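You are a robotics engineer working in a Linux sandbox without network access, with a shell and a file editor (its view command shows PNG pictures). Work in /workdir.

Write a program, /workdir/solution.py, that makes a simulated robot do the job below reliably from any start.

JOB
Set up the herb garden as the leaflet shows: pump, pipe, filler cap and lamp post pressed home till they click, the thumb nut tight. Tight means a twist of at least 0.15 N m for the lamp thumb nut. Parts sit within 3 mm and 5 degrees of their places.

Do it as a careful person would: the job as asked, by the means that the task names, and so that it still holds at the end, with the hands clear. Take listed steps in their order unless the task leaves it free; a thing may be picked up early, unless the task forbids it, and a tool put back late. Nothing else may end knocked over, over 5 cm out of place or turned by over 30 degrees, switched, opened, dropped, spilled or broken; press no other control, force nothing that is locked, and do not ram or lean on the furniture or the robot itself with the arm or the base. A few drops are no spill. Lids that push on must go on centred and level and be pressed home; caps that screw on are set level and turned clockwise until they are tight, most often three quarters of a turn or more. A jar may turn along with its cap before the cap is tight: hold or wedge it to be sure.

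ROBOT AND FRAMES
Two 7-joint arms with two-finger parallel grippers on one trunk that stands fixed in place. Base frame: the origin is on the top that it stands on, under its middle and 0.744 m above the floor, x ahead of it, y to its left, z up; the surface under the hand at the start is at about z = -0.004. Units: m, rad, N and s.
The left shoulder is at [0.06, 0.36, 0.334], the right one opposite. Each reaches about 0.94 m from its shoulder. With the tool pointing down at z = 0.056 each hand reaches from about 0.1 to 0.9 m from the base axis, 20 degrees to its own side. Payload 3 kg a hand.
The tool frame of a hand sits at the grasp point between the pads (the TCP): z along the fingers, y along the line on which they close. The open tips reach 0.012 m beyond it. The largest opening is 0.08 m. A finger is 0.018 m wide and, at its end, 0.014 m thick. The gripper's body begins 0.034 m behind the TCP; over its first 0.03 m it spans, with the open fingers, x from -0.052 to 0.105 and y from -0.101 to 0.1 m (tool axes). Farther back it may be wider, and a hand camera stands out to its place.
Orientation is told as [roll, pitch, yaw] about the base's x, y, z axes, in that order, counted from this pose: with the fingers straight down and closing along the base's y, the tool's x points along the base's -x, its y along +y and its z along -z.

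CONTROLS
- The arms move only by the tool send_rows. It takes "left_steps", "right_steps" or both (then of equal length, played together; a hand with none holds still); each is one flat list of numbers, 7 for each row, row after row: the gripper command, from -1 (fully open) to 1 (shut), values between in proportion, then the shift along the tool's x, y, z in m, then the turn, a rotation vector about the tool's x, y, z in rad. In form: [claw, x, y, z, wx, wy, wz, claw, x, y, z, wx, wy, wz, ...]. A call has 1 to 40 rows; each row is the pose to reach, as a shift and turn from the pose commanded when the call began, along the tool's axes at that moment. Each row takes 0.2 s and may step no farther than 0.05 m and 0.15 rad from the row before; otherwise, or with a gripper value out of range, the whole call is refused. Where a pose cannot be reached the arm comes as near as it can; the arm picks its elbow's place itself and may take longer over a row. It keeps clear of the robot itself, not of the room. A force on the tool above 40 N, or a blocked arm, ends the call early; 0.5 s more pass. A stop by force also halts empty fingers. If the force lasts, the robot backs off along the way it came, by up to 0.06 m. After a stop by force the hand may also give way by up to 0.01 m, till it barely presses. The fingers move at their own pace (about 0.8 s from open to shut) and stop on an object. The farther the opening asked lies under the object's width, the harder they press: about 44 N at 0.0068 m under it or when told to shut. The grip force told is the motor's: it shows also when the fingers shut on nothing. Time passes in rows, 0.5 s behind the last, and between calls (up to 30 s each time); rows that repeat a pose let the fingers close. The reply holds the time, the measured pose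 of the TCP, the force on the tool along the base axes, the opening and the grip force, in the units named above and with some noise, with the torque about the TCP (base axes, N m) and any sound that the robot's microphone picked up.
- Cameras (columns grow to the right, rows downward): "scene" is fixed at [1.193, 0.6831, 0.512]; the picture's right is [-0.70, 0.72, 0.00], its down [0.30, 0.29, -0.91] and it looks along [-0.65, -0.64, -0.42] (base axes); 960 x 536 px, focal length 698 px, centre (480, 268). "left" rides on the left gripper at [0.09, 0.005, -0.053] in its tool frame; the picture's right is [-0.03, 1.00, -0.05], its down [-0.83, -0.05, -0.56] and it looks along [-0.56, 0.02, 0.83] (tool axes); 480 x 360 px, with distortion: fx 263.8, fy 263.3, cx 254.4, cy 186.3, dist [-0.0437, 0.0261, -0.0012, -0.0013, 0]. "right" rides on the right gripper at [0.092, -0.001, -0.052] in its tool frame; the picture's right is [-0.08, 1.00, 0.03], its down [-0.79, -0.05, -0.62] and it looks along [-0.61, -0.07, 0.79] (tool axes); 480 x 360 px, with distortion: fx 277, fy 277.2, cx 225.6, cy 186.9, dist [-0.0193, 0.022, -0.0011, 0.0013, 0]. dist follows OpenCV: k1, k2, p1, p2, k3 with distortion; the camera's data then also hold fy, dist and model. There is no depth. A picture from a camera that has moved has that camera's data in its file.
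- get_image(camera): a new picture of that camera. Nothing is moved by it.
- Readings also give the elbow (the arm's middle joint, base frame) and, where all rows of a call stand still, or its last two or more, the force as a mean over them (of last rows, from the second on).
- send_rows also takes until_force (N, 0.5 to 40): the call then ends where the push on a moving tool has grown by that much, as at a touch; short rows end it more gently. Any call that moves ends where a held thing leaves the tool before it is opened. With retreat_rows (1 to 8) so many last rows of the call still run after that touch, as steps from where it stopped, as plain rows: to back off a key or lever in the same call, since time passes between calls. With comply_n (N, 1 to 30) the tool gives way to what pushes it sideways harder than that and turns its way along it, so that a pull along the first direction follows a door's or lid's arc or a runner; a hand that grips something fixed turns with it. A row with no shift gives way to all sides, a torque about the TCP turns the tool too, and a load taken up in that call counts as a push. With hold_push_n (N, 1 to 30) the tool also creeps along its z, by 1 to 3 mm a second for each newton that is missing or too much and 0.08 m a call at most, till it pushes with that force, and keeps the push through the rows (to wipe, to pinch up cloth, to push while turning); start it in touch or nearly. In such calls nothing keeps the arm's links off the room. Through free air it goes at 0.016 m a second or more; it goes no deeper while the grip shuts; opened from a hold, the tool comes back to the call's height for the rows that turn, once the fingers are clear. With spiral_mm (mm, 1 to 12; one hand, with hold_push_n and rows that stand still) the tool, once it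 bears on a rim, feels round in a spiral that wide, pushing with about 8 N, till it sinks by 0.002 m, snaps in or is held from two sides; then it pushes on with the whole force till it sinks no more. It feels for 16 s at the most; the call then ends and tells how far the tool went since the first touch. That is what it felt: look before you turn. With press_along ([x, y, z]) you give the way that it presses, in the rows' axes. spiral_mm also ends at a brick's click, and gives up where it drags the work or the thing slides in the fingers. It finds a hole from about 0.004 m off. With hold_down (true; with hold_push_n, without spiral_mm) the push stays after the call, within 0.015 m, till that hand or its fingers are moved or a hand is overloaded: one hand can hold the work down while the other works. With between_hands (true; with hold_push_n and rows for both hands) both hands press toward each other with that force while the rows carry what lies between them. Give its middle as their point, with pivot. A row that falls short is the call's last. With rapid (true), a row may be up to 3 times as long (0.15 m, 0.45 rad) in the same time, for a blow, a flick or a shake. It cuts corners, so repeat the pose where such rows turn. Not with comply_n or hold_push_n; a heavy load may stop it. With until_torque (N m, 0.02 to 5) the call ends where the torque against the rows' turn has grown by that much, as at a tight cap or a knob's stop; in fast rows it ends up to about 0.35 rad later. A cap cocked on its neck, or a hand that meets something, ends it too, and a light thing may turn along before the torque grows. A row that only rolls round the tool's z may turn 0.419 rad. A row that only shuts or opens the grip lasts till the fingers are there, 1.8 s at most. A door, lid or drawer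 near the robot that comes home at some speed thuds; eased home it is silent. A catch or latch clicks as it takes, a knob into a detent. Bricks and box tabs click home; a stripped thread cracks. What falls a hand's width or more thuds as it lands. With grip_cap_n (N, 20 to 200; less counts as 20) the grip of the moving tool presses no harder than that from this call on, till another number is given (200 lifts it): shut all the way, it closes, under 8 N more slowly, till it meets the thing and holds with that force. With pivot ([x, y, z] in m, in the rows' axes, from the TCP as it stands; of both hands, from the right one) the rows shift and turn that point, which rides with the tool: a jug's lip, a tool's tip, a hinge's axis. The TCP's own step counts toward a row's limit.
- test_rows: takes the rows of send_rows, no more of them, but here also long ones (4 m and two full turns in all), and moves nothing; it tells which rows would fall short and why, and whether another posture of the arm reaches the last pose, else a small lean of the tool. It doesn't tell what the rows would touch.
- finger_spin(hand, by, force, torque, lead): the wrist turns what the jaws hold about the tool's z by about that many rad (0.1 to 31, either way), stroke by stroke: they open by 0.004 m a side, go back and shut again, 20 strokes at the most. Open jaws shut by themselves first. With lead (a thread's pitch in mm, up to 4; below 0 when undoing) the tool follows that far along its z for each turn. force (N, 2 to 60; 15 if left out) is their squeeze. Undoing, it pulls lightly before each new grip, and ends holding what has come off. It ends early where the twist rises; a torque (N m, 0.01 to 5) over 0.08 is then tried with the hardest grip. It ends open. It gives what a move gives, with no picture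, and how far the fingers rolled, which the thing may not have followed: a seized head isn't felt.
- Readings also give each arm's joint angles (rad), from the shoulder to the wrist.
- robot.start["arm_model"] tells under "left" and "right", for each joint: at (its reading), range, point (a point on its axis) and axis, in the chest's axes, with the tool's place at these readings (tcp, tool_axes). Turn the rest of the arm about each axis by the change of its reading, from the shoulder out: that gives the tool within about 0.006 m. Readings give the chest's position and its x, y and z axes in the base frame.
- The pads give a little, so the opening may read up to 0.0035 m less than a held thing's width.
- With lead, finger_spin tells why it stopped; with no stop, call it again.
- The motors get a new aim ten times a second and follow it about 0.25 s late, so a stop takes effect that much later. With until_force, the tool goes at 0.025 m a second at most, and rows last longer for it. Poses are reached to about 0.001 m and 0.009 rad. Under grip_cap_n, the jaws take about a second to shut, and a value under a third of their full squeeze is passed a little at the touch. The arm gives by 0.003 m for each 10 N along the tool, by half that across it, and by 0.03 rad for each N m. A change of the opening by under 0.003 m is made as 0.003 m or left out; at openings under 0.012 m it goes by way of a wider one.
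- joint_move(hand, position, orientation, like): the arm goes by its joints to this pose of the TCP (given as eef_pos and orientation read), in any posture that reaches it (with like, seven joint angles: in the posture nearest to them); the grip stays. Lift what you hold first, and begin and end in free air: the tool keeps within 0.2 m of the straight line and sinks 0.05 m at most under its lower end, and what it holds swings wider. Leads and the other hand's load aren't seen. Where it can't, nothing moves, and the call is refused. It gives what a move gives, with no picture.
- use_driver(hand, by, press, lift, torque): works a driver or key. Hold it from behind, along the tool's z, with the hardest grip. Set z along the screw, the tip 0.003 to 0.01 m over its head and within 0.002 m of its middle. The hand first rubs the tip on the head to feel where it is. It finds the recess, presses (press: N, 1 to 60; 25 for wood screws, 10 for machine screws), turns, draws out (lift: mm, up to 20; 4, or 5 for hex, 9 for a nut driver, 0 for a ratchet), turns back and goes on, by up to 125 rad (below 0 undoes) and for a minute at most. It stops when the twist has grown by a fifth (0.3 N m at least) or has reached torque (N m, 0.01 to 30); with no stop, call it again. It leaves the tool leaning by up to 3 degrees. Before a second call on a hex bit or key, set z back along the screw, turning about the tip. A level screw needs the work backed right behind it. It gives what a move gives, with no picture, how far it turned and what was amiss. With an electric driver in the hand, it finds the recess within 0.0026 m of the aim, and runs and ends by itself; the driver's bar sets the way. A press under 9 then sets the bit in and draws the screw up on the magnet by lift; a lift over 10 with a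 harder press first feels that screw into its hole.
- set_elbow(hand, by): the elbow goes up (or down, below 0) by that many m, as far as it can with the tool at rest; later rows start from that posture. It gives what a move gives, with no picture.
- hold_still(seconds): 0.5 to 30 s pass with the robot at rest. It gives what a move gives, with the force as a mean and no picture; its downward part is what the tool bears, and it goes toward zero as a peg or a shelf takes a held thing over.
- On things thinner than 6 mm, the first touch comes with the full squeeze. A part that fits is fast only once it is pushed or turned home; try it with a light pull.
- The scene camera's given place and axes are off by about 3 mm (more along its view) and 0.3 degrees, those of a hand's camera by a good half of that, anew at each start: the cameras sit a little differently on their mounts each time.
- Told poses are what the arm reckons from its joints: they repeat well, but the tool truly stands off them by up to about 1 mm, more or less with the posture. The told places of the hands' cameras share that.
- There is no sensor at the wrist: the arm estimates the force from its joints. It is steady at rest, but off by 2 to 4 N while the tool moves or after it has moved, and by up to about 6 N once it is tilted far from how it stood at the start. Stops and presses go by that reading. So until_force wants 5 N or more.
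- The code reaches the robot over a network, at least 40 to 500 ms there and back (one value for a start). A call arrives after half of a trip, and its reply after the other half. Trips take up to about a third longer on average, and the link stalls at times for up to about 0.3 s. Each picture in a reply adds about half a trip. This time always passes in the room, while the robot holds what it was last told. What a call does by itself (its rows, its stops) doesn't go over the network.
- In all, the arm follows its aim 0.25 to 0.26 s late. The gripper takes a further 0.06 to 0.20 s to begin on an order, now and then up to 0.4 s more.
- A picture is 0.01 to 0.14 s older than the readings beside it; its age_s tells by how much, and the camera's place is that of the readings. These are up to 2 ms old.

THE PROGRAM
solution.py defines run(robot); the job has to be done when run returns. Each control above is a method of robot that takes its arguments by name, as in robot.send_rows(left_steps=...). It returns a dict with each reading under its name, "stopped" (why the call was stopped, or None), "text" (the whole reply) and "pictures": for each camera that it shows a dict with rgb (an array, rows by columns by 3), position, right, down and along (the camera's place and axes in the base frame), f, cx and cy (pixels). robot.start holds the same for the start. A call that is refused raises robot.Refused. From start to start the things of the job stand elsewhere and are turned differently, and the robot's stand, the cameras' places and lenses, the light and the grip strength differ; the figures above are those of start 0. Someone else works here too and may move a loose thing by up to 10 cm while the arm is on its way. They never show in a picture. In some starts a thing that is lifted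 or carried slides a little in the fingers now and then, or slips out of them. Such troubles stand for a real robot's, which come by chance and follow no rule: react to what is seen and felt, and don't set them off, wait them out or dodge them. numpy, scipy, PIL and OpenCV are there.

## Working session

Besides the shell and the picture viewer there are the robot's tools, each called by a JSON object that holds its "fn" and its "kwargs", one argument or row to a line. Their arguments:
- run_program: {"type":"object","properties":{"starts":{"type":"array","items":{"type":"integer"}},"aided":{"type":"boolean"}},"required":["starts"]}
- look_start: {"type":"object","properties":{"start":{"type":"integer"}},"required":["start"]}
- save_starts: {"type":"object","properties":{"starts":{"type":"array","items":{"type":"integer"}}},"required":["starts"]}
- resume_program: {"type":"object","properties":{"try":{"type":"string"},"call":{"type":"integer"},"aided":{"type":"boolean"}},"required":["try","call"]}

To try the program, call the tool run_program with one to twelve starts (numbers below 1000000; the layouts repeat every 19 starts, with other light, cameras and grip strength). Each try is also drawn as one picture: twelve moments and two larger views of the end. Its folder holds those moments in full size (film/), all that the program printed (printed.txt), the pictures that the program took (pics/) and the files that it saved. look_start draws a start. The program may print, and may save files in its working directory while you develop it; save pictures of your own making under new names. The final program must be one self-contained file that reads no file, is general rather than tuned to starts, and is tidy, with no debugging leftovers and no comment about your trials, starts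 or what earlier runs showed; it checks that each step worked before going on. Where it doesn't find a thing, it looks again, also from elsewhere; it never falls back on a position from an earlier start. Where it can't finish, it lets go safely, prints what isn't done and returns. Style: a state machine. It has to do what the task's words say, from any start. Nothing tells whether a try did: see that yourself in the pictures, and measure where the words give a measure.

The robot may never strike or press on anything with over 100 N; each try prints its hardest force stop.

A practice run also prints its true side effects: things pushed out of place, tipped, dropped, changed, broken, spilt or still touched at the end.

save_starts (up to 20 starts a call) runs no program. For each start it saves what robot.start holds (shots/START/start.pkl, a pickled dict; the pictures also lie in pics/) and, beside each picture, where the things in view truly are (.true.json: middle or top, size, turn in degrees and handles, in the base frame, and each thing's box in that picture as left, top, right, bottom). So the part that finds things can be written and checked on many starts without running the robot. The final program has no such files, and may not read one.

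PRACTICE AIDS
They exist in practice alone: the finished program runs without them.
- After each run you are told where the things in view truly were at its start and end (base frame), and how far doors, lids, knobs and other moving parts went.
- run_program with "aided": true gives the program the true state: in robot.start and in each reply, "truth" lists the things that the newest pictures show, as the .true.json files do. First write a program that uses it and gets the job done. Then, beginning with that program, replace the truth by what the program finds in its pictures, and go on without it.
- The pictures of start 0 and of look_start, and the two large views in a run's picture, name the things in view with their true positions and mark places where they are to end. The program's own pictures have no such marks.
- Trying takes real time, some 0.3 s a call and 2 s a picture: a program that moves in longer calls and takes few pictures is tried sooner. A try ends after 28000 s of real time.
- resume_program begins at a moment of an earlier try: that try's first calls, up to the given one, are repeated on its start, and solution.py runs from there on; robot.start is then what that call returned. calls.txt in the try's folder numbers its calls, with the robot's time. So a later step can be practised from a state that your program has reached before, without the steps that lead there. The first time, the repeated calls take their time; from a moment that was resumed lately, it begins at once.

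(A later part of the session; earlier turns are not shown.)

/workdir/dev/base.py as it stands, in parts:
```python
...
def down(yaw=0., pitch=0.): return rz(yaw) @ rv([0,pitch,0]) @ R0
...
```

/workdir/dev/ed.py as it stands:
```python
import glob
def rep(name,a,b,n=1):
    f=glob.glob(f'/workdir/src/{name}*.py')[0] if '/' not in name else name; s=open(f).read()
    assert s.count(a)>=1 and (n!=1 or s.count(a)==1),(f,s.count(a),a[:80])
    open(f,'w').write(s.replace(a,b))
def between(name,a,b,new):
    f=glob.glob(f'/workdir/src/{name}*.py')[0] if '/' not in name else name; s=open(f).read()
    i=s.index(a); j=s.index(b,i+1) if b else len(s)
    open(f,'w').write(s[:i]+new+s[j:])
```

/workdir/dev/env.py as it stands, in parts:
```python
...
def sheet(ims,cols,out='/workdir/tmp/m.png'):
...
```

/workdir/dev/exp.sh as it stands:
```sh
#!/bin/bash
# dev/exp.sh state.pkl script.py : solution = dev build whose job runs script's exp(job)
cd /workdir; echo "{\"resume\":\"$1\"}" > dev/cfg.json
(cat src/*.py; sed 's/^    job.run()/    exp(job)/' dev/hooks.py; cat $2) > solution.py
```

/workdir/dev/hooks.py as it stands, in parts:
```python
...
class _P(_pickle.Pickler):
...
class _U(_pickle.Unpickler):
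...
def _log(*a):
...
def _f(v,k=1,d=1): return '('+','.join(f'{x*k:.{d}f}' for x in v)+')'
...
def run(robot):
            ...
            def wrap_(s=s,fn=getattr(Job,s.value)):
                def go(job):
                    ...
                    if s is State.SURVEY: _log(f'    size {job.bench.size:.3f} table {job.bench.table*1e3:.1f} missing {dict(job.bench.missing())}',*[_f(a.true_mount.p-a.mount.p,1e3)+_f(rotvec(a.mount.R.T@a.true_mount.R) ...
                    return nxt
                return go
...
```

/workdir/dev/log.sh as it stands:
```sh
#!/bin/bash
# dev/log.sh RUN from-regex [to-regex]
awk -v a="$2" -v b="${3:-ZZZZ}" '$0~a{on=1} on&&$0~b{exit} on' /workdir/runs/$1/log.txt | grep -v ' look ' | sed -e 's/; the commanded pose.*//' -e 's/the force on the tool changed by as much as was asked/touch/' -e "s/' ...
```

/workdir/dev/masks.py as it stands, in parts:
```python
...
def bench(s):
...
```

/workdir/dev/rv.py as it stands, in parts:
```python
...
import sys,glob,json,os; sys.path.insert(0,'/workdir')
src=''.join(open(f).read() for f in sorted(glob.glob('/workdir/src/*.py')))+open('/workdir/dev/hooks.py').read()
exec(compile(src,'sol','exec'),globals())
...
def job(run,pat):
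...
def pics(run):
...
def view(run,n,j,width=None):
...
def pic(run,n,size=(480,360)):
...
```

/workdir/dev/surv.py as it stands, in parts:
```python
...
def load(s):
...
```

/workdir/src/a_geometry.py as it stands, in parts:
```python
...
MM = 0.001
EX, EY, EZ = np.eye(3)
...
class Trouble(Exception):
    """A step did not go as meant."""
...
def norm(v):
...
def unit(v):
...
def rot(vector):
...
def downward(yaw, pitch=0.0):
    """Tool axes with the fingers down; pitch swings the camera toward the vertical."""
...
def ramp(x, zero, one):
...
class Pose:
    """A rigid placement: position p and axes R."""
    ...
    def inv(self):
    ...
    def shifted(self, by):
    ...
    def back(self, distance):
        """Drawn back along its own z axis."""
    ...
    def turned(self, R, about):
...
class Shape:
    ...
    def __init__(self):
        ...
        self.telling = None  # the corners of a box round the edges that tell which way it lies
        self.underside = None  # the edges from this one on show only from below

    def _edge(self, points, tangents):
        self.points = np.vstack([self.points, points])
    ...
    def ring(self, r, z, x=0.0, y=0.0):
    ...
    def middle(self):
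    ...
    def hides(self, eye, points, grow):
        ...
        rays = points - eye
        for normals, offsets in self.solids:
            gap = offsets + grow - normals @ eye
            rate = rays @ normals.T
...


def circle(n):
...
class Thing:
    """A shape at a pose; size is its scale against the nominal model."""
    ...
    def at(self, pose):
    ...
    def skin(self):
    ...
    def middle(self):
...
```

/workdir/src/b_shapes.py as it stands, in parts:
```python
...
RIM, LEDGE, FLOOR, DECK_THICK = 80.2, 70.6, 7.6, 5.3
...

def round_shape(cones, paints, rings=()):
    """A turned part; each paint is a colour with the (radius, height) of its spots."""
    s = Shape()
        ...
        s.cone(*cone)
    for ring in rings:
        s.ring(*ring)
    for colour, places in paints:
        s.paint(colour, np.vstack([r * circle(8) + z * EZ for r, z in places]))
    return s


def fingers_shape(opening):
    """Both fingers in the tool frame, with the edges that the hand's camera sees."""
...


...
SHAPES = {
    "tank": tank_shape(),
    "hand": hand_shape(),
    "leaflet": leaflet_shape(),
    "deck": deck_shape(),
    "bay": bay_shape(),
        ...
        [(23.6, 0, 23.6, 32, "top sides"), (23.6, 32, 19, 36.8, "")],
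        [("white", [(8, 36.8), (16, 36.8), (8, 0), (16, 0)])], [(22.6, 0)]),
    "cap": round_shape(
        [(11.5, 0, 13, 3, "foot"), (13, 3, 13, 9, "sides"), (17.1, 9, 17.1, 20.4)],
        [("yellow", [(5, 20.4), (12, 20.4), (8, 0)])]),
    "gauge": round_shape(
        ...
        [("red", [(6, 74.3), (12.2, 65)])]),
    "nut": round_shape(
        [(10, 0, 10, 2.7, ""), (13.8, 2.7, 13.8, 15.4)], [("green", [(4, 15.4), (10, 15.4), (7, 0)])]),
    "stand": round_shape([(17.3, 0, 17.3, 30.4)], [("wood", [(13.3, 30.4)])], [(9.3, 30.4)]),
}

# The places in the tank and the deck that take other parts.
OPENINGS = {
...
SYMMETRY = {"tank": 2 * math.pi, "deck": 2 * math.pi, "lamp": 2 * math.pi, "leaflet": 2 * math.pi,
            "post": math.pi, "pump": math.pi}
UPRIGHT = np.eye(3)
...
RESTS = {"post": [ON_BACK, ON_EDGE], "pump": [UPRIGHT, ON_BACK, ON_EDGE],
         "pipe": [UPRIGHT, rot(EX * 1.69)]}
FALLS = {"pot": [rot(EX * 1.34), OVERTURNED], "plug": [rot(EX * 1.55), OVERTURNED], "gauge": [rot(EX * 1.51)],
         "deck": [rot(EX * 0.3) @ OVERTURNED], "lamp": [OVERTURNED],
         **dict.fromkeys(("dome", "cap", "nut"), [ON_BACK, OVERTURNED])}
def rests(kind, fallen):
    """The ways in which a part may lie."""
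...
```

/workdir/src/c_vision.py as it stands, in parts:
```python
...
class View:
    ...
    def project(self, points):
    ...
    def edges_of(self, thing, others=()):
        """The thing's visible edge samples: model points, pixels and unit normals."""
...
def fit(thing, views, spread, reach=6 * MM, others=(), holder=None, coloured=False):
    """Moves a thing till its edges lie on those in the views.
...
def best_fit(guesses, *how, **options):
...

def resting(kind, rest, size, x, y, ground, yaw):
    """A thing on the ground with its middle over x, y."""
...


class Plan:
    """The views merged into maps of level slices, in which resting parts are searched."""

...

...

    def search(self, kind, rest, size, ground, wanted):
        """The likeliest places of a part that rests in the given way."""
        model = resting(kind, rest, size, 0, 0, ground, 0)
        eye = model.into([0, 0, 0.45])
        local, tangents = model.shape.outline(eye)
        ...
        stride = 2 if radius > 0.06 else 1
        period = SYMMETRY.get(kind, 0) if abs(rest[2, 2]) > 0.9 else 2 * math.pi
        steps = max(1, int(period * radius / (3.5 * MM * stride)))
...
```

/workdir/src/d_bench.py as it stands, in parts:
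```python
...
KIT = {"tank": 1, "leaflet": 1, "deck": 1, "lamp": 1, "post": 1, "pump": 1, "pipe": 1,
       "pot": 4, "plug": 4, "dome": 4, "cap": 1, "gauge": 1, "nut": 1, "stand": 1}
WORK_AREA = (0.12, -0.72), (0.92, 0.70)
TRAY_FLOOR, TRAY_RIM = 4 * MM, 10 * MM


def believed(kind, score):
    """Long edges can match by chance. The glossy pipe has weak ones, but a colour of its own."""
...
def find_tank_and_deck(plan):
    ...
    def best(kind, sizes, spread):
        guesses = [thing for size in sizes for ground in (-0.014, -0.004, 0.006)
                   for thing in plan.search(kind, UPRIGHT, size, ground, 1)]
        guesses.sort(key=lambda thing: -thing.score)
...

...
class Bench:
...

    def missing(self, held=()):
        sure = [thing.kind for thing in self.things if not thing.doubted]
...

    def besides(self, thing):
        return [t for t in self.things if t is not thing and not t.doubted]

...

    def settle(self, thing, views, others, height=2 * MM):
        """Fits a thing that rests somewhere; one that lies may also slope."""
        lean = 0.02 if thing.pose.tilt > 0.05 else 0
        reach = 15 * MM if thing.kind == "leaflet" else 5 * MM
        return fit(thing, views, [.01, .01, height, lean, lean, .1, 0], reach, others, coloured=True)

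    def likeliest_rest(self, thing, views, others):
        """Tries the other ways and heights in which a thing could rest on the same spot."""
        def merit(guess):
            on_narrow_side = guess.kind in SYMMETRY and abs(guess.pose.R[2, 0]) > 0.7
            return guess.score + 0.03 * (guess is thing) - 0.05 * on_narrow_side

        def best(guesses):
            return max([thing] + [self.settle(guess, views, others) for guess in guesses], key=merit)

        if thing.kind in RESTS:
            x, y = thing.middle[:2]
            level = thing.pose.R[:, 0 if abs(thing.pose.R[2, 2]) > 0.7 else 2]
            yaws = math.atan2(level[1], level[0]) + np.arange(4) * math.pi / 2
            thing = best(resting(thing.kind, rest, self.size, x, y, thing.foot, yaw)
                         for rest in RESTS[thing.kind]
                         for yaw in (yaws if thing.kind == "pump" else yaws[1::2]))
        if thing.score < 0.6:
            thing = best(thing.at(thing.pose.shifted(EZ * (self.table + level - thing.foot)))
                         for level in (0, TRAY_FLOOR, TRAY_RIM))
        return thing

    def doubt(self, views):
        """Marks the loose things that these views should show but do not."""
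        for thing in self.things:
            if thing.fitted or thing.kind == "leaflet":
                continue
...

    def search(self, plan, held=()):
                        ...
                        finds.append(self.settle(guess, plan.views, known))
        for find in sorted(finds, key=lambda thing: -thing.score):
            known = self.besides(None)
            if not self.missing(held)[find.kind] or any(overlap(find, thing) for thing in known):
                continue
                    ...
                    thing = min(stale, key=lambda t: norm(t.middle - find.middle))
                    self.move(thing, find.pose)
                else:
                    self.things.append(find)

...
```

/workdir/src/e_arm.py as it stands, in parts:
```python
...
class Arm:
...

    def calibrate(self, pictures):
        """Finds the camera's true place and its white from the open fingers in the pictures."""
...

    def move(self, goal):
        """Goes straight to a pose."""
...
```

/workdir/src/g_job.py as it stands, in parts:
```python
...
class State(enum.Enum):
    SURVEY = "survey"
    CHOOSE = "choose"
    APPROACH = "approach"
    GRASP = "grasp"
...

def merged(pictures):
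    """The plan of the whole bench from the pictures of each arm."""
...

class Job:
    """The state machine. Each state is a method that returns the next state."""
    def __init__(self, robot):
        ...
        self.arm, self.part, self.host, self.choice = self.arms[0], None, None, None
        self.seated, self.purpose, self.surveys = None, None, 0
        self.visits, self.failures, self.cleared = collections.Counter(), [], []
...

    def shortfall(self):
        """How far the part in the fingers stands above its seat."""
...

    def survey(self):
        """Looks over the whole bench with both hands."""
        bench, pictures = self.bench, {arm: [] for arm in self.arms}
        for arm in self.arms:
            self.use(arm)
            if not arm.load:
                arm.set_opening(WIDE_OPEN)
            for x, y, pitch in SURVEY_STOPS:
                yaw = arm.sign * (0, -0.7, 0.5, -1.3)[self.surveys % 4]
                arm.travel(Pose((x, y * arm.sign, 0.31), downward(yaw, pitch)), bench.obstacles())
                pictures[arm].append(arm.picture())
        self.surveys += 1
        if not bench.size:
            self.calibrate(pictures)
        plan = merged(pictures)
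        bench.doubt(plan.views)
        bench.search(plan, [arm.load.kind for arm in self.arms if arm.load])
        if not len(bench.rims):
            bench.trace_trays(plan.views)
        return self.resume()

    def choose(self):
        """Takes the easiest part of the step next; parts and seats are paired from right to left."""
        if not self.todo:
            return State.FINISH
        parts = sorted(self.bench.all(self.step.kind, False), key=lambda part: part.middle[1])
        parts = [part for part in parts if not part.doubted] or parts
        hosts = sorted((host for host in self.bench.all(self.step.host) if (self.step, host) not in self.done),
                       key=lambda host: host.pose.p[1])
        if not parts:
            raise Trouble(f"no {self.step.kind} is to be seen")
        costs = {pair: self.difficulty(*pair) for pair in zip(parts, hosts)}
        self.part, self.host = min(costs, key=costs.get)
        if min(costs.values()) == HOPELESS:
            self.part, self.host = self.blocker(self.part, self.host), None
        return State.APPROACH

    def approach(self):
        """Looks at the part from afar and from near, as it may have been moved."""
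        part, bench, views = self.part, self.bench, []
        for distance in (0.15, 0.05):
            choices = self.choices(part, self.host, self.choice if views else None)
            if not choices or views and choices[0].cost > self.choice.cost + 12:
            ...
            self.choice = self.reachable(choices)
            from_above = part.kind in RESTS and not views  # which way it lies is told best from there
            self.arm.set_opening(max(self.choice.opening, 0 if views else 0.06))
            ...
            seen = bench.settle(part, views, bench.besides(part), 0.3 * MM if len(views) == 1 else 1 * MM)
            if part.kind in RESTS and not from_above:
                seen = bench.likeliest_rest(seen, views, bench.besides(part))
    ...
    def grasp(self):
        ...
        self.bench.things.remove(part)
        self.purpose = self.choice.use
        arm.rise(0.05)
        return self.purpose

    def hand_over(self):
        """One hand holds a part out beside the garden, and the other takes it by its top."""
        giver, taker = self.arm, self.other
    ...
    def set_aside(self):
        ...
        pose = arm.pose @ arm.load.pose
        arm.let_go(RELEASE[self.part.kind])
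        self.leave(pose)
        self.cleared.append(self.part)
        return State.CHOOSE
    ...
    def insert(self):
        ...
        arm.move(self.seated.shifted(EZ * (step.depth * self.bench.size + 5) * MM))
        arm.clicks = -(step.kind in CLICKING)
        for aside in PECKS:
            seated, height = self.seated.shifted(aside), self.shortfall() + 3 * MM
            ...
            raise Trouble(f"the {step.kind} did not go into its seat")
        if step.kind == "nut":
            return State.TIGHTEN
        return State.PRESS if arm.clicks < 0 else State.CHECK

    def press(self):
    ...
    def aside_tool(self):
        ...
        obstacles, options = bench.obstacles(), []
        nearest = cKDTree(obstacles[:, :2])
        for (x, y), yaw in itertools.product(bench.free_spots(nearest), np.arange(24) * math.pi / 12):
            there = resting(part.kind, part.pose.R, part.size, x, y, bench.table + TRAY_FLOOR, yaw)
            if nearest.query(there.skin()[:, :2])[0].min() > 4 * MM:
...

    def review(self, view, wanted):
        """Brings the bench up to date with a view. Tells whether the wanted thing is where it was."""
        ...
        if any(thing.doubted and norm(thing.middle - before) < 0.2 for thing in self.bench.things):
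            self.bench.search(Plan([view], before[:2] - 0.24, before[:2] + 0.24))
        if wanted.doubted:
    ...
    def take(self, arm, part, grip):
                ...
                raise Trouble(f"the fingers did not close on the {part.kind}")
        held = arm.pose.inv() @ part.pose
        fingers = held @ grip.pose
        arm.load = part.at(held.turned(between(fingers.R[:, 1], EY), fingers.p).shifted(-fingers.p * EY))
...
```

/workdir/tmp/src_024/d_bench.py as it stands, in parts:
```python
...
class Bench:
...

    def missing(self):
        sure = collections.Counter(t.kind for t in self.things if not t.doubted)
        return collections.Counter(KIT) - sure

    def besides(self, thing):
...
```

```bash
cd /workdir && dev/log.sh 034_start47 '^' | grep -E "fit hand|grip_cap|joint_move|heard|elbow|missing" | cut -c1-110; cat >> dev/rv.py <<'E'
def truth(run,upto=10**9):
    T=[t for n,t in map(json.loads,open(f'/workdir/runs/{run}/truth.jsonl')) if n<=upto]; return T
E
cat > tmp/t.py <<'E'
exec(open('/workdir/dev/rv.py').read())
r='034_start47'
print({(x['name'],tuple(x['centre']),x.get('tilt')) for t in truth(r)[-10:] for x in t if x.get('tilt')})
ks=sorted(pics(r))[-10:]; print(ks, os.listdir(f'/workdir/runs/{r}/st')[:0], sorted(os.listdir(f'/workdir/runs/{r}/st'))[-3:])
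sheet([pic(r,ks[i],(600,450)) for i in (1,2,5,6)],2)
E
dev/py tmp/t.py
```

```text
  159 t289 Rjoint_move n0  p(440.2,-580.4,430.0) F(1,1,1) w32.4 g31
  172 t315 R n2 {grip_cap_n: 20} p(472.3,-300.8,29.4) F(0,1,1) w45.6 g19
    fit hand_over dome s0.52 d(-0.5,-0.3,-3.4) a(-0.1,1.0,0) -> p(519.8,-220.8,339.9) tilt89.6
    fit hand_over dome s0.50 d(-0.2,-1.1,-0.5) a(0.1,-1.0,0) -> p(519.7,-221.2,341.2) tilt90.1
  182 t333 L n2 {grip_cap_n: 20} p(519.0,-224.3,341.8) F(2,2,1) w45.9 g19
  199 t366 R n2 {grip_cap_n: 20} p(569.6,-287.9,59.1) F(0,1,0) w36.2 g16
    fit hand_over pot s0.64 d(-1.0,0.2,1.8) a(0,-0.7,0) -> p(521.6,-215.4,341.7) tilt90.6
    fit hand_over pot s0.65 d(-0.4,0.1,-0.3) a(0.1,0.3,0) -> p(521.5,-215.6,341.8) tilt90.3
  209 t384 L n2 {grip_cap_n: 20} p(520.7,-219.3,341.2) F(1,0,1) w30.0 g17
  226 t416 R n2 {grip_cap_n: 20} p(624.1,-259.3,61.9) F(0,1,1) w17.0 g2.3
    fit hand_over plug s0.66 d(0.4,0.7,-0.6) a(-0.1,0.9,0) -> p(520.1,-220.3,339.3) tilt89.3
    fit hand_over plug s0.69 d(-0.8,0,-1.0) a(-0.2,0.3,0) -> p(519.7,-221.2,339.9) tilt89.0
  236 t433 L n2 {grip_cap_n: 20} p(519.0,-222.9,340.2) F(2,1,1) w16.5 g2.6
  240 t445 Ljoint_move n0  p(440.3,580.6,430.2) F(0,-0,1) w16.5 g2.3
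  253 t466 L n2 {grip_cap_n: 20} p(537.6,228.2,76.2) F(-1,1,0) w22.7 g19
  268 t490 R n2 {grip_cap_n: 20} p(693.4,-243.2,61.0) F(1,0,1) w16.7 g1.9
  283 t513 L n2 {grip_cap_n: 20} p(627.8,110.9,58.0) F(0,0,1) w36.7 g17
  298 t537 R n2 {grip_cap_n: 20} p(627.9,-312.7,29.6) F(1,0,-0) w44.8 g19
  316 t568 Rjoint_move n0  p(440.4,-579.3,429.9) F(1,1,0) w74.8 g0
    size 0.976 table -1.5 missing {pot: 1, plug: 1, gauge: 1} (-3.0,0.6,0.5)(-0.08,-0.07,-0.05) (-1.9,3.0,2.5)
{('net pot', (0.636, 0.082, 0.022), 77), ('net pot', (0.599, 0.249, 0.027), 180), ('sprouting dome', (0.602, -0.324, 0.021), 180), ('water gauge', (0.608, 0.303, 0.018), 97), ('sprouting dome', (0.648, 0.337, 0.021), 180)}
[306, 308, 310, 312, 314, 318, 320, 322, 324, 326] [] ['0303_mess.pkl', '0303_survey_pot.pkl', '0326_end.pkl']
```

View /workdir/tmp/m.png

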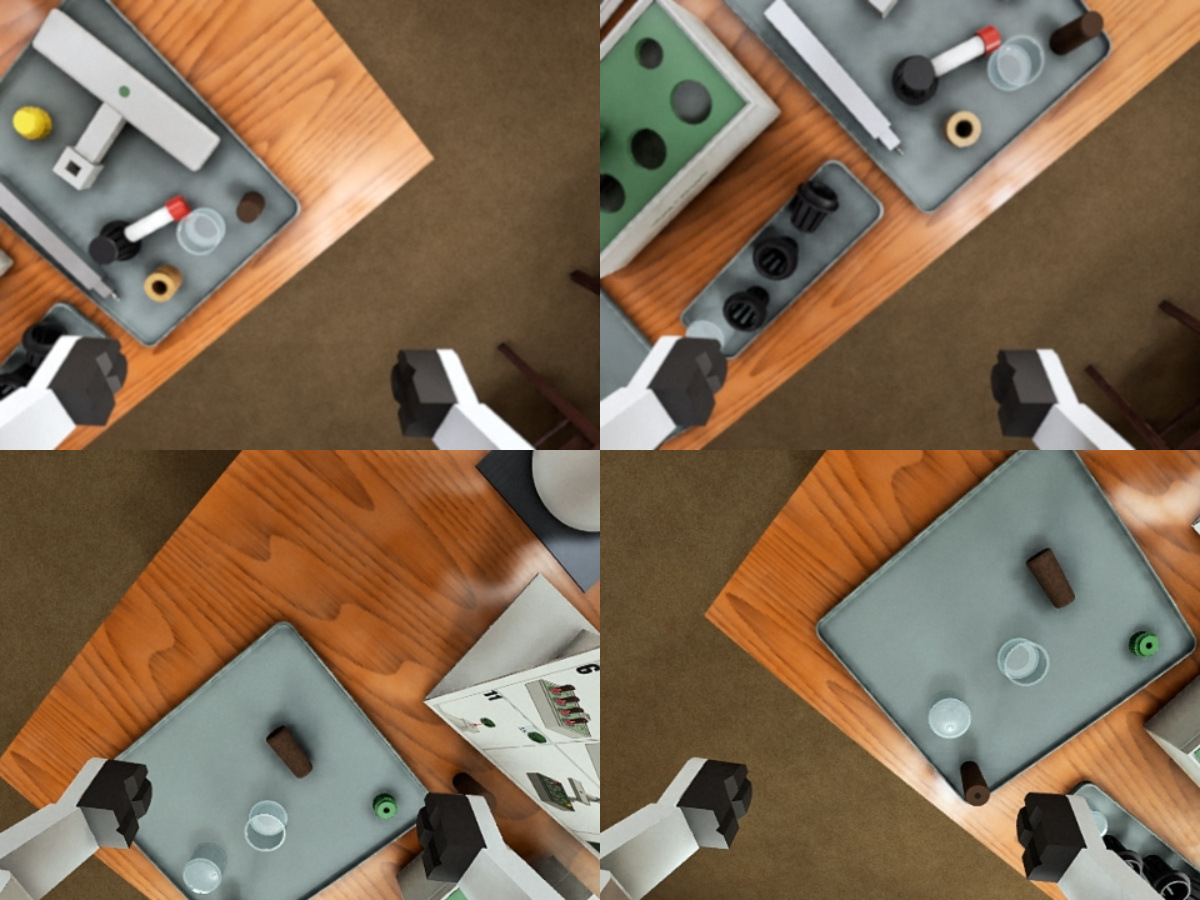

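```bash
cd /workdir && cat > tmp/p.py <<'E'
exec(open('/workdir/dev/ed.py').read())
rep('b','''    "nut": round_shape(
        [(10, 0, 10, 2.7, ""), (13.8, 2.7, 13.8, 15.4)], [("green", [(4, 15.4), (10, 15.4), (7, 0)])]),
''','''    "nut": nut_shape(),
''')
rep('b','''def fingers_shape(opening):''','''def nut_shape():
    s = round_shape([(10, 0, 10, 2.7, ""), (13.8, 2.7, 13.8, 15.4)], [("green", [(4, 15.4), (10, 15.4), (7, 0)])])
    s.underside = len(s.points)
    s.ring(3.6, 0)
    s.telling = (-5, -5, -1), (5, 5, 1)
    return s


def fingers_shape(opening):''')
between('d','    def settle(self','    def doubt(self','''    def settle(self, thing, views, others, height=2 * MM):
        """Fits a thing that rests somewhere; one that lies or has fallen may also slope."""
        lean = 0.05 if thing.fallen else 0.02 * (thing.pose.tilt > 0.05)
        reach = 15 * MM if thing.kind == "leaflet" else 5 * MM
        return fit(thing, views, [.01, .01, height, lean, lean, .1, 0], reach, others, coloured=True)

    def likeliest_rest(self, thing, views, others):
        """Tries the other ways, heights and slopes in which a thing could rest on the same spot."""
        def merit(guess):
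            on_narrow_side = guess.kind in SYMMETRY and abs(guess.pose.R[2, 0]) > 0.7
            return guess.score + 0.03 * (guess is thing) - 0.05 * on_narrow_side

        def best(guesses):
            return max([thing] + [self.settle(guess, views, others) for guess in guesses], key=merit)

        ways = rests(thing.kind, thing.fallen)
        if len(ways) > 1:
            x, y = thing.middle[:2]
            level = thing.pose.R[:, 0 if abs(thing.pose.R[2, 2]) > 0.7 else 2]
            yaws = math.atan2(level[1], level[0]) + np.arange(4) * math.pi / 2
            thing = best(resting(thing, rest, x, y, thing.foot, yaw) for rest in ways
                         for yaw in yaws[:4 if thing.kind in SYMMETRY or abs(rest[2, 2]) < 0.9 else 1])
        if thing.fallen:
            for slope in (0.4, 0.2, 0.1):
                thing = best(thing.at(thing.pose.turned(rot(axis * slope), thing.middle)) for axis in circle(6))
        elif thing.score < 0.6:
            thing = best(thing.at(thing.pose.shifted(EZ * (self.table + level - thing.foot)))
                         for level in (0, TRAY_FLOOR, TRAY_RIM))
        return thing

''')
between('d','    def search(self','        for find in sorted(finds','''    def search(self, plan, held=(), fallen=False):
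        """Looks for what is missing; each find takes the place of a doubted thing."""
        known, finds = self.besides(None), []
        for kind in self.missing(held):
            model = Thing(kind, Pose(), 1.0 if kind == "leaflet" else self.size, fallen=fallen)
            grounds = [self.table + (0 if kind in ("leaflet", "tank") else TRAY_FLOOR / 2)]
            if fallen:
                grounds += [self.table + height * self.size * MM for height in PERCHES]
            for rest, ground in itertools.product(rests(kind, fallen), grounds):
                for guess in plan.search(resting(model, rest, 0, 0, ground), KIT[kind] + 2):
                    if guess.score > 0.05 and not any(overlap(guess, thing) for thing in known):
                        finds.append(self.settle(guess, plan.views, known))
''')
rep('d','''                    self.move(thing, find.pose)
''','''                    self.move(thing, find.pose)
                    thing.fallen = fallen
''')
rep('d','''TRAY_FLOOR, TRAY_RIM = 4 * MM, 10 * MM
''','''TRAY_FLOOR, TRAY_RIM = 4 * MM, 10 * MM
PERCHES = (10, 25, 45, LEDGE + DECK_THICK)  # other heights at which a fallen part is looked for (mm)
''')
rep('d','plan.search(kind, UPRIGHT, size, ground, 1)]','plan.search(Thing(kind, Pose(EZ * ground), size), 1)]')
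between('c','def resting(','class Plan','''def resting(thing, rest, x, y, ground, yaw=0.0):
    """A thing on the ground with its middle over x, y."""
    thing = thing.at(Pose(R=rot(EZ * yaw) @ rest))
    return thing.at(thing.pose.shifted((x, y, ground) - np.r_[thing.middle[:2], thing.foot]))


''')
rep('c','''    def search(self, kind, rest, size, ground, wanted):
        """The likeliest places of a part that rests in the given way."""
        model = resting(kind, rest, size, 0, 0, ground, 0)
''','''    def search(self, model, wanted):
        """The likeliest places of a part that rests as its model does at the origin."""
''')
rep('c','period = SYMMETRY.get(kind, 0) if abs(rest[2, 2]) > 0.9','period = SYMMETRY.get(model.kind, 0) if abs(model.pose.R[2, 2]) > 0.9')
rep('g','there = resting(part.kind, part.pose.R, part.size, x, y, bench.table + TRAY_FLOOR, yaw)','there = resting(part, rest, x, y, bench.table + TRAY_FLOOR, yaw)')
rep('g','''        nearest = cKDTree(obstacles[:, :2])
        for (x, y), yaw''','''        nearest, rest = cKDTree(obstacles[:, :2]), part.pose.R
        if self.choice.grip.style == "right":
            rest = rot(unit(np.cross(rest[:, 2], EZ)) * RIGHTING[part.kind]) @ rest
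        for (x, y), yaw''')
E
python3 tmp/p.py; cat > tmp/t.py <<'E'
exec(open('/workdir/dev/rv.py').read())
import time
r='034_start47'; j=job(r,'0326'); b=j.bench
ks=sorted(pics(r))[-10:]; vs=[view(r,k,j,80) for k in ks]
j0=job(r,'0303_survey'); b=j0.bench
b.things=[t for t in b.things if not t.fallen]; print(b.missing())
plan=Plan(vs,*WORK_AREA); n=len(b.things); t0=time.time()
b.search(plan,fallen=True); print(time.time()-t0)
for t in b.things[n:]: print(t.kind,t.middle*1e3,round(t.pose.tilt*57.3),t.pose.R[:,2],round(t.foot*1e3,1),round(t.score,2))
E
dev/py tmp/t.py
```

```text
Counter({'pot': 2, 'plug': 2, 'dome': 2, 'cap': 1, 'gauge': 1, 'nut': 1})
75.43053317070007
cap [443.12 264.06   5.09] 0 [0. 0. 1.] -4.9 0.84
dome [ 601.65 -323.22   25.95] 0 [ 0. -0.  1.] 7.9 0.81
plug [659.19 397.8   32.24] 180 [ 0.  0. -1.] 3.1 0.79
dome [647.54 336.99  26.73] 1 [-0.   -0.01  1.  ] 8.5 0.78
nut [ 491.01 -239.44   11.74] 157 [-0.35 -0.19 -0.92] -0.5 0.79
plug [ 522.76 -365.4    14.57] 87 [-0.15 -0.99  0.05] 1.9 0.69
pot [598.74 249.57  25.93] 179 [ 0.   -0.02 -1.  ] 1.2 0.69
pot [635.91  82.14  21.79] 77 [-0.34  0.91  0.23] 1.9 0.6
gauge [607.95 303.76  17.8 ] 95 [ 0.17  0.98 -0.09] 3.0 0.6
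```

```bash
cd /workdir && cat > tmp/e.py <<'E'

def exp(job):
    items=[('cap',.443,.264,.012),('dome',.648,.337,.021),('plug',.659,.398,.032),('pot',.599,.249,.026),('pot',.636,.082,.022),('gauge',.608,.303,.018),
           ('dome',.602,-.324,.021),('nut',.491,-.239,.01),('plug',.523,-.365,.015),('dome',.699,-.333,.021),('plug',.732,-.258,.032)]
    out=[]
    for kind,*p in items:
        p=np.array(p); job.use(job.arms[int(p[1]<0)]); arm=job.arm; ob=job.bench.obstacles()
        tool=Pose(p*(1,1,1.7),downward(0)); job.choice=Choice(0,arm,None,tool,0,0); arm.set_opening(.06); vs=[]
        for t in (job.lookout(p),tool.back(.06)):
            arm.travel(t,ob); vs.append(arm.look())
        out.append((kind,p,vs))
    _P(open('near.pkl','wb')).dump(out)
E
dev/exp.sh /workdir/runs/034_start47/st/0326_end.pkl tmp/e.py
```

```text
(no output)
```

{"fn": "resume_program", "kwargs": {
  "try": "034_start47",
  "call": 326,
  "aided": true
}}

```text
start 47: the program ran to its end; ended at 638 s after 57 calls; force stops 0; side effects: none; picture: runs/035_start47/film.png
truly, at the start (base frame, m): herb garden tank middle [0.465, -0.022, 0.038], turned 93.0 degrees; planting deck middle [0.586, -0.422, 0.017], turned -5.0 degrees; net pot middle [0.57, -0.287, 0.027], turned 88.0 degrees; seed plug middle [0.693, -0.243, 0.032]; sprouting dome middle [0.699, -0.333, 0.021], turned 103.0 degrees; net pot middle [0.679, -0.05, 0.027], turned -78.0 degrees; seed plug middle [0.732, -0.258, 0.032]; sprouting dome middle [0.628, -0.312, 0.021], turned -10.0 degrees; net pot middle [0.654, 0.02, 0.027], turned -49.0 degrees; seed plug middle [0.624, -0.259, 0.032]; sprouting dome middle [0.472, -0.301, 0.021], turned -27.0 degrees; net pot middle [0.628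, 0.11, 0.027], turned -54.0 degrees; seed plug middle [0.406, -0.193, 0.028]; sprouting dome middle [0.675, -0.118, 0.021], turned -168.0 degrees; water gauge middle [0.538, 0.229, 0.039], turned 174.0 degrees; grow lamp middle [0.499, 0.324, 0.013], turned -167.0 degrees
truly, at the end (base frame, m): herb garden tank middle [0.465, -0.022, 0.038], turned 93.0 degrees; planting deck middle [0.48, -0.021, 0.081], turned 93.0 degrees; net pot middle [0.601, 0.249, 0.027], turned -75.0 degrees; seed plug middle [0.522, -0.366, 0.015]; sprouting dome middle [0.699, -0.333, 0.021], turned 103.0 degrees; net pot middle [0.679, -0.05, 0.027], turned -78.0 degrees; seed plug middle [0.732, -0.258, 0.032]; sprouting dome middle [0.599, -0.333, 0.021], turned 138.0 degrees; net pot middle [0.654, 0.02, 0.027], turned -49.0 degrees; seed plug middle [0.66, 0.395, 0.032]; sprouting dome middle [0.648, 0.336, 0.021], turned -17.0 degrees; net pot middle [0.636, 0.081, 0.022], turned 30.0 degrees; sprouting dome middle [0.675, -0.118, 0.021], turned -168.0 degrees; water gauge middle [0.61, 0.302, 0.018], turned -104.0 degrees; grow lamp middle [0.499, 0.324, 0.013], turned -167.0 degrees; filler cap middle [0.444, 0.264, 0.013], turned -110.0 degrees
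```

```bash
cd /workdir && cat > dev/faces.py <<'E'
exec(open('/workdir/dev/rv.py').read())
j=job('034_start47','0326'); b=j.bench; ims=[]
sv=[view('034_start47',k,j,80) for k in sorted(pics('034_start47'))[-10:]]
u=_U(open('/workdir/runs/035_start47/near.pkl','rb')); data=u.load()
true=[180,180,180,180,77,95,180,180,87,0,0]
for (kind,p,vs),tt in zip(data,true):
    m=Thing(kind,Pose(),b.size,fallen=True)
    for name,views in (('far ',sv),('near',vs)):
        res=[]
        for rest in rests(kind,True):
            c=[b.settle(resting(m,rest,*p[:2],b.table+TRAY_FLOOR,y),views,[]) for y in (np.arange(16)*math.pi/8 if abs(rest[2,2])<.9 else [0])]
            c.sort(key=lambda t:-t.score); res.append(c[0])
            if len(c)>1: res.append(next(t for t in c if t.pose.R[:,2]@c[0].pose.R[:,2]<-.7))
        print(kind,tt,name,' | '.join(f'{t.pose.tilt*57.3:.0f} f{(t.foot-b.table-TRAY_FLOOR)*1e3:.1f} s{t.score:.2f}' for t in res))
    t=min(res,key=lambda t:abs(t.pose.tilt*57.3-tt)//30-t.score)
    if kind in sys.argv[1:]:
      for v in vs:
        im=cv2.resize(v.rgb,None,fx=2,fy=2,interpolation=cv2.INTER_CUBIC)
        for q in v.edges_of(t)[1]: cv2.circle(im,tuple(np.round((q+.5)*2-.5).astype(int).tolist()),1,(255,0,255),-1)
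        a,c=(v.project(t.middle)*2).astype(int); ims.append(im[max(c-125,0):c+125,max(a-125,0):a+125])
if ims: sheet(ims,4)
E
dev/py dev/faces.py cap dome nut
```

```text
cap 180 far  0 f-7.2 s0.84 | 90 f-7.3 s0.35 | 94 f-6.2 s0.33 | 179 f0.8 s0.74
cap 180 near 3 f-7.0 s0.81 | 88 f-6.3 s0.30 | 93 f1.9 s0.23 | 178 f0.6 s0.80
dome 180 far  1 f5.7 s0.78 | 94 f-0.0 s0.41 | 92 f-0.2 s0.40 | 178 f0.8 s0.71
dome 180 near 0 f5.4 s0.82 | 92 f0.9 s0.33 | 89 f-0.2 s0.30 | 178 f1.5 s0.61
plug 180 far  1 f-3.5 s0.50 | 86 f-6.1 s0.09 | 95 f-2.3 s0.06 | 180 f0.3 s0.79
plug 180 near 3 f-2.9 s0.38 | 86 f-2.2 s0.11 | 90 f-0.6 s0.09 | 180 f-0.9 s0.70
pot 180 far  8 f-2.9 s0.31 | 84 f-0.3 s0.25 | 82 f4.9 s0.23 | 179 f-1.2 s0.69
pot 180 near 6 f-0.5 s0.29 | 83 f-0.7 s0.22 | 78 f4.0 s0.21 | 177 f1.6 s0.58
pot 77 far  5 f-0.5 s0.20 | 77 f-0.5 s0.59 | 75 f-0.5 s0.21 | 178 f-0.9 s0.24
pot 77 near 1 f-1.9 s0.14 | 77 f0.0 s0.53 | 73 f1.9 s0.17 | 175 f0.2 s0.19
gauge 95 far  3 f-3.6 s0.01 | 95 f0.5 s0.54 | 87 f4.7 s0.00
gauge 95 near 2 f0.3 s0.00 | 95 f0.2 s0.54 | 90 f3.3 s0.00
dome 180 far  1 f3.8 s0.76 | 93 f-1.0 s0.47 | 91 f-0.2 s0.41 | 178 f-0.4 s0.80
dome 180 near 0 f-0.1 s0.10 | 95 f-3.2 s0.17 | 89 f0.5 s0.10 | 180 f-0.4 s0.27
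nut 180 far  2 f-1.3 s0.54 | 91 f-0.6 s0.52 | 88 f1.3 s0.50 | 179 f0.3 s0.75
nut 180 near 2 f-0.2 s0.38 | 91 f-0.8 s0.33 | 91 f-1.9 s0.22 | 179 f0.2 s0.73
plug 87 far  1 f1.0 s0.06 | 87 f-0.5 s0.69 | 93 f-1.9 s0.60 | 178 f-1.1 s0.08
plug 87 near 1 f-1.3 s0.06 | 87 f0.2 s0.65 | 93 f-1.5 s0.54 | 179 f-0.4 s0.09
dome 0 far  0 f-0.8 s0.82 | 93 f-1.6 s0.32 | 89 f-1.8 s0.29 | 177 f-5.0 s0.71
dome 0 near 2 f-1.4 s0.79 | 89 f0.3 s0.25 | 87 f-0.8 s0.22 | 175 f-5.2 s0.63
plug 0 far  0 f0.1 s0.81 | 89 f-0.1 s0.11 | 91 f-1.3 s0.10 | 177 f1.7 s0.63
plug 0 near 1 f0.8 s0.73 | 87 f0.9 s0.08 | 88 f0.3 s0.05 | 175 f-0.6 s0.44
```

View /workdir/tmp/m.png

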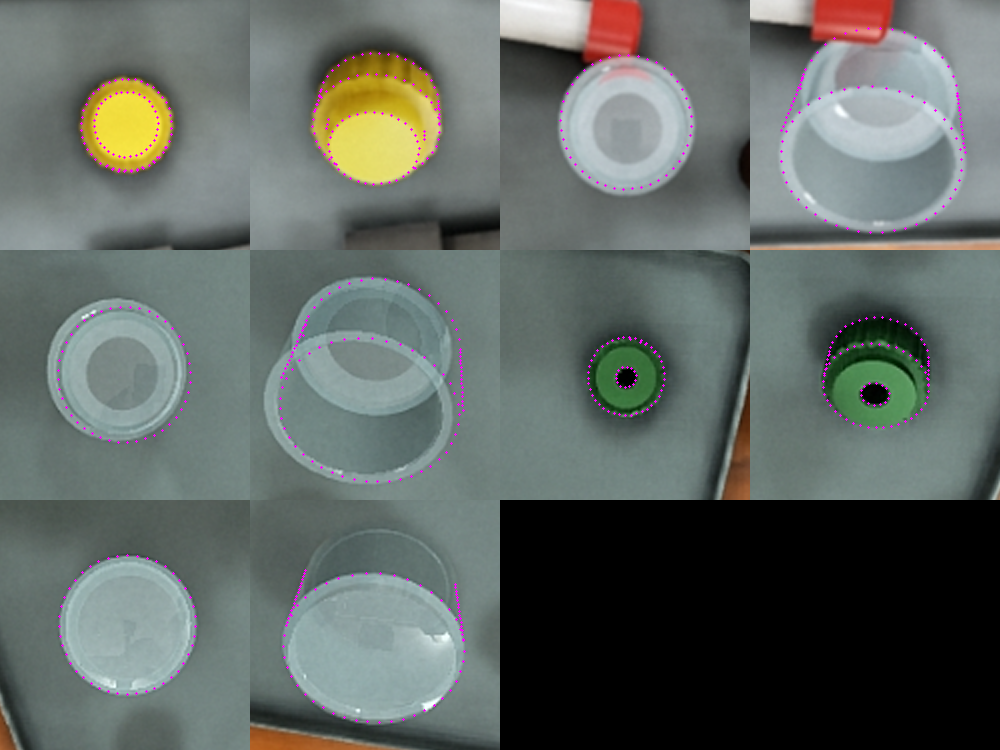

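```bash
cd /workdir && cat > tmp/p.py <<'E'
exec(open('/workdir/dev/ed.py').read())
between('b','def nut_shape():','def fingers_shape','')
rep('b','''    "nut": nut_shape(),
''','''    "nut": round_shape(
        [(10, 0, 10, 2.7, ""), (13.8, 2.7, 13.8, 15.4)], [("green", [(4, 15.4), (10, 15.4), (7, 0)])],
        below=[(3.6, 0), (11, 0)]),
''')
rep('b','''(8, 0), (16, 0)])], [(22.6, 0)]),''','''(16, 33)])], below=[(13.6, 33), (23.6, 0), (21.2, 0)]),''')
rep('b','''(12, 20.4), (8, 0)])]),''','''(12, 20.4), (8, 0)])], below=[(11.5, 0)]),''')
rep('b','''def round_shape(cones, paints, rings=()):
    """A turned part; each paint is a colour with the (radius, height) of its spots."""''','''def round_shape(cones, paints, rings=(), below=()):
    """A turned part, with rings and colour spots by radius and height.

    Of the rings that show only from below, the first tells that the part is upside down.
    """''')
rep('b','''    for ring in rings:
        s.ring(*ring)
''','''    for ring in rings:
        s.ring(*ring)
    s.underside = len(s.points)
    for r, z in below:
        s.ring(r, z)
        s.telling = s.telling or ((-r - 1, -r - 1, z - 0.5), (r + 1, r + 1, z + 0.5))
''')
rep('b','''# The places in the tank and the deck that take other parts.''','''SHAPES["dome"].hollow = True

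# The places in the tank and the deck that take other parts.''')
rep('b','''}

SHAPES["dome"].hollow''','''}
SHAPES["dome"].hollow''')
rep('a','''        self.underside = None  # the edges from this one on show only from below
''','''        self.underside = None  # the edges from this one on show only from below
        self.hollow = False  # it hides nothing from below
''')
rep('a','''        for normals, offsets in self.solids:
            gap =''','''        for normals, offsets in [] if self.hollow and eye[2] < 0 else self.solids:
            gap =''')
rep('d','''            return guess.score + 0.03 * (guess is thing) - 0.05 * on_narrow_side
''','''            afloat = guess.fallen and ramp(np.abs(self.table + floors - guess.foot).min(), 1 * MM, 4 * MM)
            return guess.score + 0.03 * (guess is thing) - 0.05 * on_narrow_side - 0.1 * afloat
''')
rep('d','''        ways = rests(thing.kind, thing.fallen)
''','''        ways = rests(thing.kind, thing.fallen)
        floors = np.array([0, TRAY_FLOOR, (LEDGE + DECK_THICK) * self.size * MM])
''')
rep('d','''        if thing.fallen:
            for slope in (0.4, 0.2, 0.1):
                thing = best(thing.at(thing.pose.turned(rot(axis * slope), thing.middle)) for axis in circle(6))
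        elif thing.score < 0.6:
''','''        for slope in (0.4, 0.2, 0.1):
            if thing.fallen and thing.score < 0.55:
                thing = best(thing.at(thing.pose.turned(rot(axis * slope), thing.middle)) for axis in circle(6))
        if thing.score < 0.6:
''')
# job: seek
rep('g','''    CHOOSE = "choose"
''','''    SEEK = "seek"
    CHOOSE = "choose"
''')
between('g','    def survey(self):','    def approach(self):','''    def survey(self):
        """Looks over the whole bench with both hands."""
        bench, self.pictures = self.bench, {arm: [] for arm in self.arms}
        for arm in self.arms:
            self.use(arm)
            if not arm.load:
                arm.set_opening(WIDE_OPEN)
            for x, y, pitch in SURVEY_STOPS:
                yaw = arm.sign * (0, 0, 0.5, -0.7, -1.3)[self.visits[State.SURVEY] % 5]
                arm.travel(Pose((x, y * arm.sign, 0.31), downward(yaw, pitch)), bench.obstacles())
                self.pictures[arm].append(arm.picture())
        if not bench.size:
            self.calibrate()
            plan = self.plan()
            bench.search(plan, bench.missing())
            bench.trace_trays(plan.views)
        else:
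            bench.doubt(self.plan().views)
        return State.SEEK if self.lost() else self.resume()

    def seek(self):
        """Looks over the garden too, for parts that were moved or have fallen, perhaps into their seat."""
        bench = self.bench
        for arm in reversed(self.arms):
            for aside in (0, 0.12 * arm.sign):
                self.look_both_ways(arm, bench.tank.pose.p + aside * EY, bench.obstacles())
        plan = self.plan()
        if self.host and self.lost()[self.step.kind]:
            part = Thing(self.step.kind, self.seat(self.host), bench.size, fallen=True)
            part = best_fit([part.at(part.pose.shifted(EZ * high)) for high in (0, self.step.catch * MM)],
                            plan.views, [.001, .001, .001, .02, .02, .02, 0], 2 * MM, bench.besides(None), coloured=True)
            if part.score > 0.5:
                bench.note(part)
        bench.search(plan, self.lost(), fallen=True)
        return self.resume()

    def choose(self):
        """Takes the easiest part of the step next; parts and seats are paired from right to left."""
        if not self.todo:
            return State.FINISH
        parts = sorted(self.bench.all(self.step.kind, False), key=lambda part: part.middle[1])
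        parts = [part for part in parts if not part.doubted] or parts
        parts = [part for part in parts if part.foot > self.bench.table + 2 * TRAY_RIM] or parts
        hosts = sorted((host for host in self.bench.all(self.step.host) if (self.step, host) not in self.done),
                       key=lambda host: host.pose.p[1])
        if not parts:
            raise Trouble(f"no {self.step.kind} is to be seen")
        pairs = [pair for pair in itertools.product(parts, hosts) if self.is_in_seat(*pair)] or zip(parts, hosts)
        costs = {pair: self.difficulty(*pair) for pair in pairs}
        self.part, self.host = min(costs, key=costs.get)
        if min(costs.values()) == HOPELESS:
            self.part, self.host = self.blocker(self.part, self.host), None
        return State.APPROACH

''')
rep('g','''            from_above = part.kind in RESTS and not views  # which way it lies is told best from there''','''            from_above = unsure and not views  # which way it lies is told best from there''')
rep('g','''        for distance in (0.15, 0.05):
''','''        unsure = len(rests(part.kind, part.fallen)) > 1
        for distance in (0.15, 0.05):
''')
rep('g','if part.kind in RESTS and not from_above:','if unsure and not from_above:')
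rep('g','''        self.purpose = self.choice.use
        arm.rise(0.05)
''','''        self.purpose = self.choice.use
        if self.host and self.is_in_seat(part, self.host):
            self.seated = arm.pose.shifted(EZ * (self.seat(self.host).p - part.pose.p))
            return self.fasten()
        arm.rise(0.05)
''')
rep('g','''        if step.kind == "nut":
            return State.TIGHTEN
        return State.PRESS if arm.clicks < 0 else State.CHECK
''','''        return self.fasten()
''')
rep('g','''        arm.clicks = -(step.kind in CLICKING)
''','')
rep('g','''        held = arm.pose.inv() @ part.pose
''','''        arm.clicks = -(part.kind in CLICKING)
        held = arm.pose.inv() @ part.pose
''')
rep('g','''    def shortfall(self):''','''    def fasten(self):
        """The state that follows once a part is in its seat."""
        if self.step.kind == "nut":
            return State.TIGHTEN
        return State.PRESS if self.arm.clicks < 0 else State.CHECK

    def lost(self):
        """How many things of each kind have to be found."""
        held = collections.Counter(arm.load.kind for arm in self.arms if arm.load)
        return self.bench.missing() - held

    def is_in_seat(self, part, host):
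        x, y, z = part.pose.p - self.seat(host).p
        return math.hypot(x, y) < 3 * MM and z < (self.step.catch + 2.5) * MM and part.pose.tilt < 0.09

    def shortfall(self):''')
rep('g','''        arm.let_go(RELEASE[self.part.kind])
        self.leave(pose)
''','''        if self.choice.grip.style == "right":
            pose = resting(self.part, UPRIGHT, *pose.p[:2], self.bench.table + TRAY_FLOOR).pose
        arm.let_go(RELEASE[self.part.kind])
        self.leave(pose)
''')
between('g','def merged(pictures):','class Job:','')
between('g','    def calibrate(self, pictures):','    def review(','''    def plan(self):
        return Plan([arm.view(picture) for arm in self.arms for picture in self.pictures[arm]], *WORK_AREA)

    def look_both_ways(self, arm, point, obstacles):
        self.use(arm)
        for yaw in (0, math.pi):
            arm.travel(Pose((*point[:2], 0.31), downward(yaw)), obstacles)
            self.pictures[arm].append(arm.picture())

    def calibrate(self):
        """Finds how the cameras truly sit, and with that the kit's size and the table's height."""
        for arm in self.arms:
            arm.calibrate(self.pictures[arm])
        tank, _ = find_tank_and_deck(self.plan())
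        for arm in reversed(self.arms):
            self.look_both_ways(arm, tank.pose.p, tank.skin())
            arm.calibrate_tilt(tank, self.pictures[arm][-2:])
        self.bench.set_up(*find_tank_and_deck(self.plan()))

''')
rep('g','before[:2] - 0.24, before[:2] + 0.24))','before[:2] - 0.24, before[:2] + 0.24), self.lost())')
rep('g','self.seated, self.purpose, self.surveys = None, None, 0','self.seated, self.purpose, self.pictures = None, None, {}')
between('d','    def missing(self','    def besides','''    def missing(self):
        return collections.Counter(KIT) - collections.Counter(thing.kind for thing in self.besides(None))

''')
rep('d','''    def search(self, plan, held=(), fallen=False):
        """Looks for what is missing; each find takes the place of a doubted thing."""''','''    def search(self, plan, wanted, fallen=False):
        """Looks for so many things of each kind."""''')
rep('d','''        for kind in self.missing(held):
            model = Thing(kind, Pose(), 1.0 if kind == "leaflet" else self.size, fallen=fallen)''','''        for kind in wanted:
            model = Thing(kind, Pose(), 1.0 if kind == "leaflet" else self.size,
                          fallen=fallen and kind in {**RESTS, **FALLS})''')
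rep('d','''            if fallen:
                grounds''','''            if model.fallen:
                grounds''')
between('d','            if not self.missing(held)[find.kind]','    def move(self','''            if not wanted[find.kind] or any(overlap(find, thing) for thing in known):
                continue
            find = self.likeliest_rest(find, plan.views, known)
            if believed(find.kind, find.score):
                self.note(find)
            wanted[find.kind] -= 1 if believed(find.kind, find.score) else 0.25

    def note(self, find):
        """A find takes the place of the nearest doubted thing of its kind."""
        stale = [thing for thing in self.all(find.kind) if thing.doubted]
        if stale:
            thing = min(stale, key=lambda t: norm(t.middle - find.middle))
            self.move(thing, find.pose)
            thing.fallen |= find.fallen
        else:
            self.things.append(find)

''')
rep('d','''            if not wanted[find.kind] or any(overlap(find, thing) for thing in known):
                continue
            find = self.likeliest_rest(find, plan.views, known)
            if believed(find.kind, find.score):
                self.note(find)
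            wanted[find.kind] -= 1 if believed(find.kind, find.score) else 0.25
''','''            if not wanted[find.kind] or find.score < 0.12 or any(overlap(find, thing) for thing in known):
                continue
            find = self.likeliest_rest(find, plan.views, known)
            if believed(find.kind, find.score):
                wanted[find.kind] -= 1
                self.note(find)
''')
rep('/workdir/dev/hooks.py',"""                    return nxt""","""                    if s is State.SEEK: _log(f'    missing {dict(job.lost())} fallen',*[f'{t.kind}{_f(t.middle,1e3,0)}tilt{t.pose.tilt*57.3:.0f} s{t.score:.2f}' for t in job.bench.things if t.fallen and not t.fitted and not t.doubted])
                    return nxt""")
E
python3 tmp/p.py; sed -i 's/^    m=Thing/    if kind=="dome" and abs(p[0]-.602)<.001: p=np.array([.6,-.329,.021])\n    m=Thing/' dev/faces.py; dev/py dev/faces.py dome | grep -E "cap|dome|nut"
```

```text
cap 180 far  0 f-7.2 s0.82 | 91 f-7.6 s0.53 | 95 f-7.5 s0.53 | 179 f0.7 s0.88Traceback (most recent call last):
  File "/workdir/dev/faces.py", line 12, in <module>
    c=[b.settle(resting(m,rest,*p[:2],b.table+TRAY_FLOOR,y),views,[]) for y in (np.arange(16)*math.pi/8 if abs(rest[2,2])<.9 else [0])]
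       ~~~~~~~~^^^^^^^^^^^^^^^^^^^^^^^^^^^^^^^^^^^^^^^^^^^^^^^^^^^^^^
  File "sol", line 895, in settle
  File "sol", line 656, in fit
  File "sol", line 586, in edges_of
  File "sol", line 571, in sees
  File "sol", line 277, in hides
  File "sol", line 222, in hides
AttributeError: 'Shape' object has no attribute 'hollow'
```

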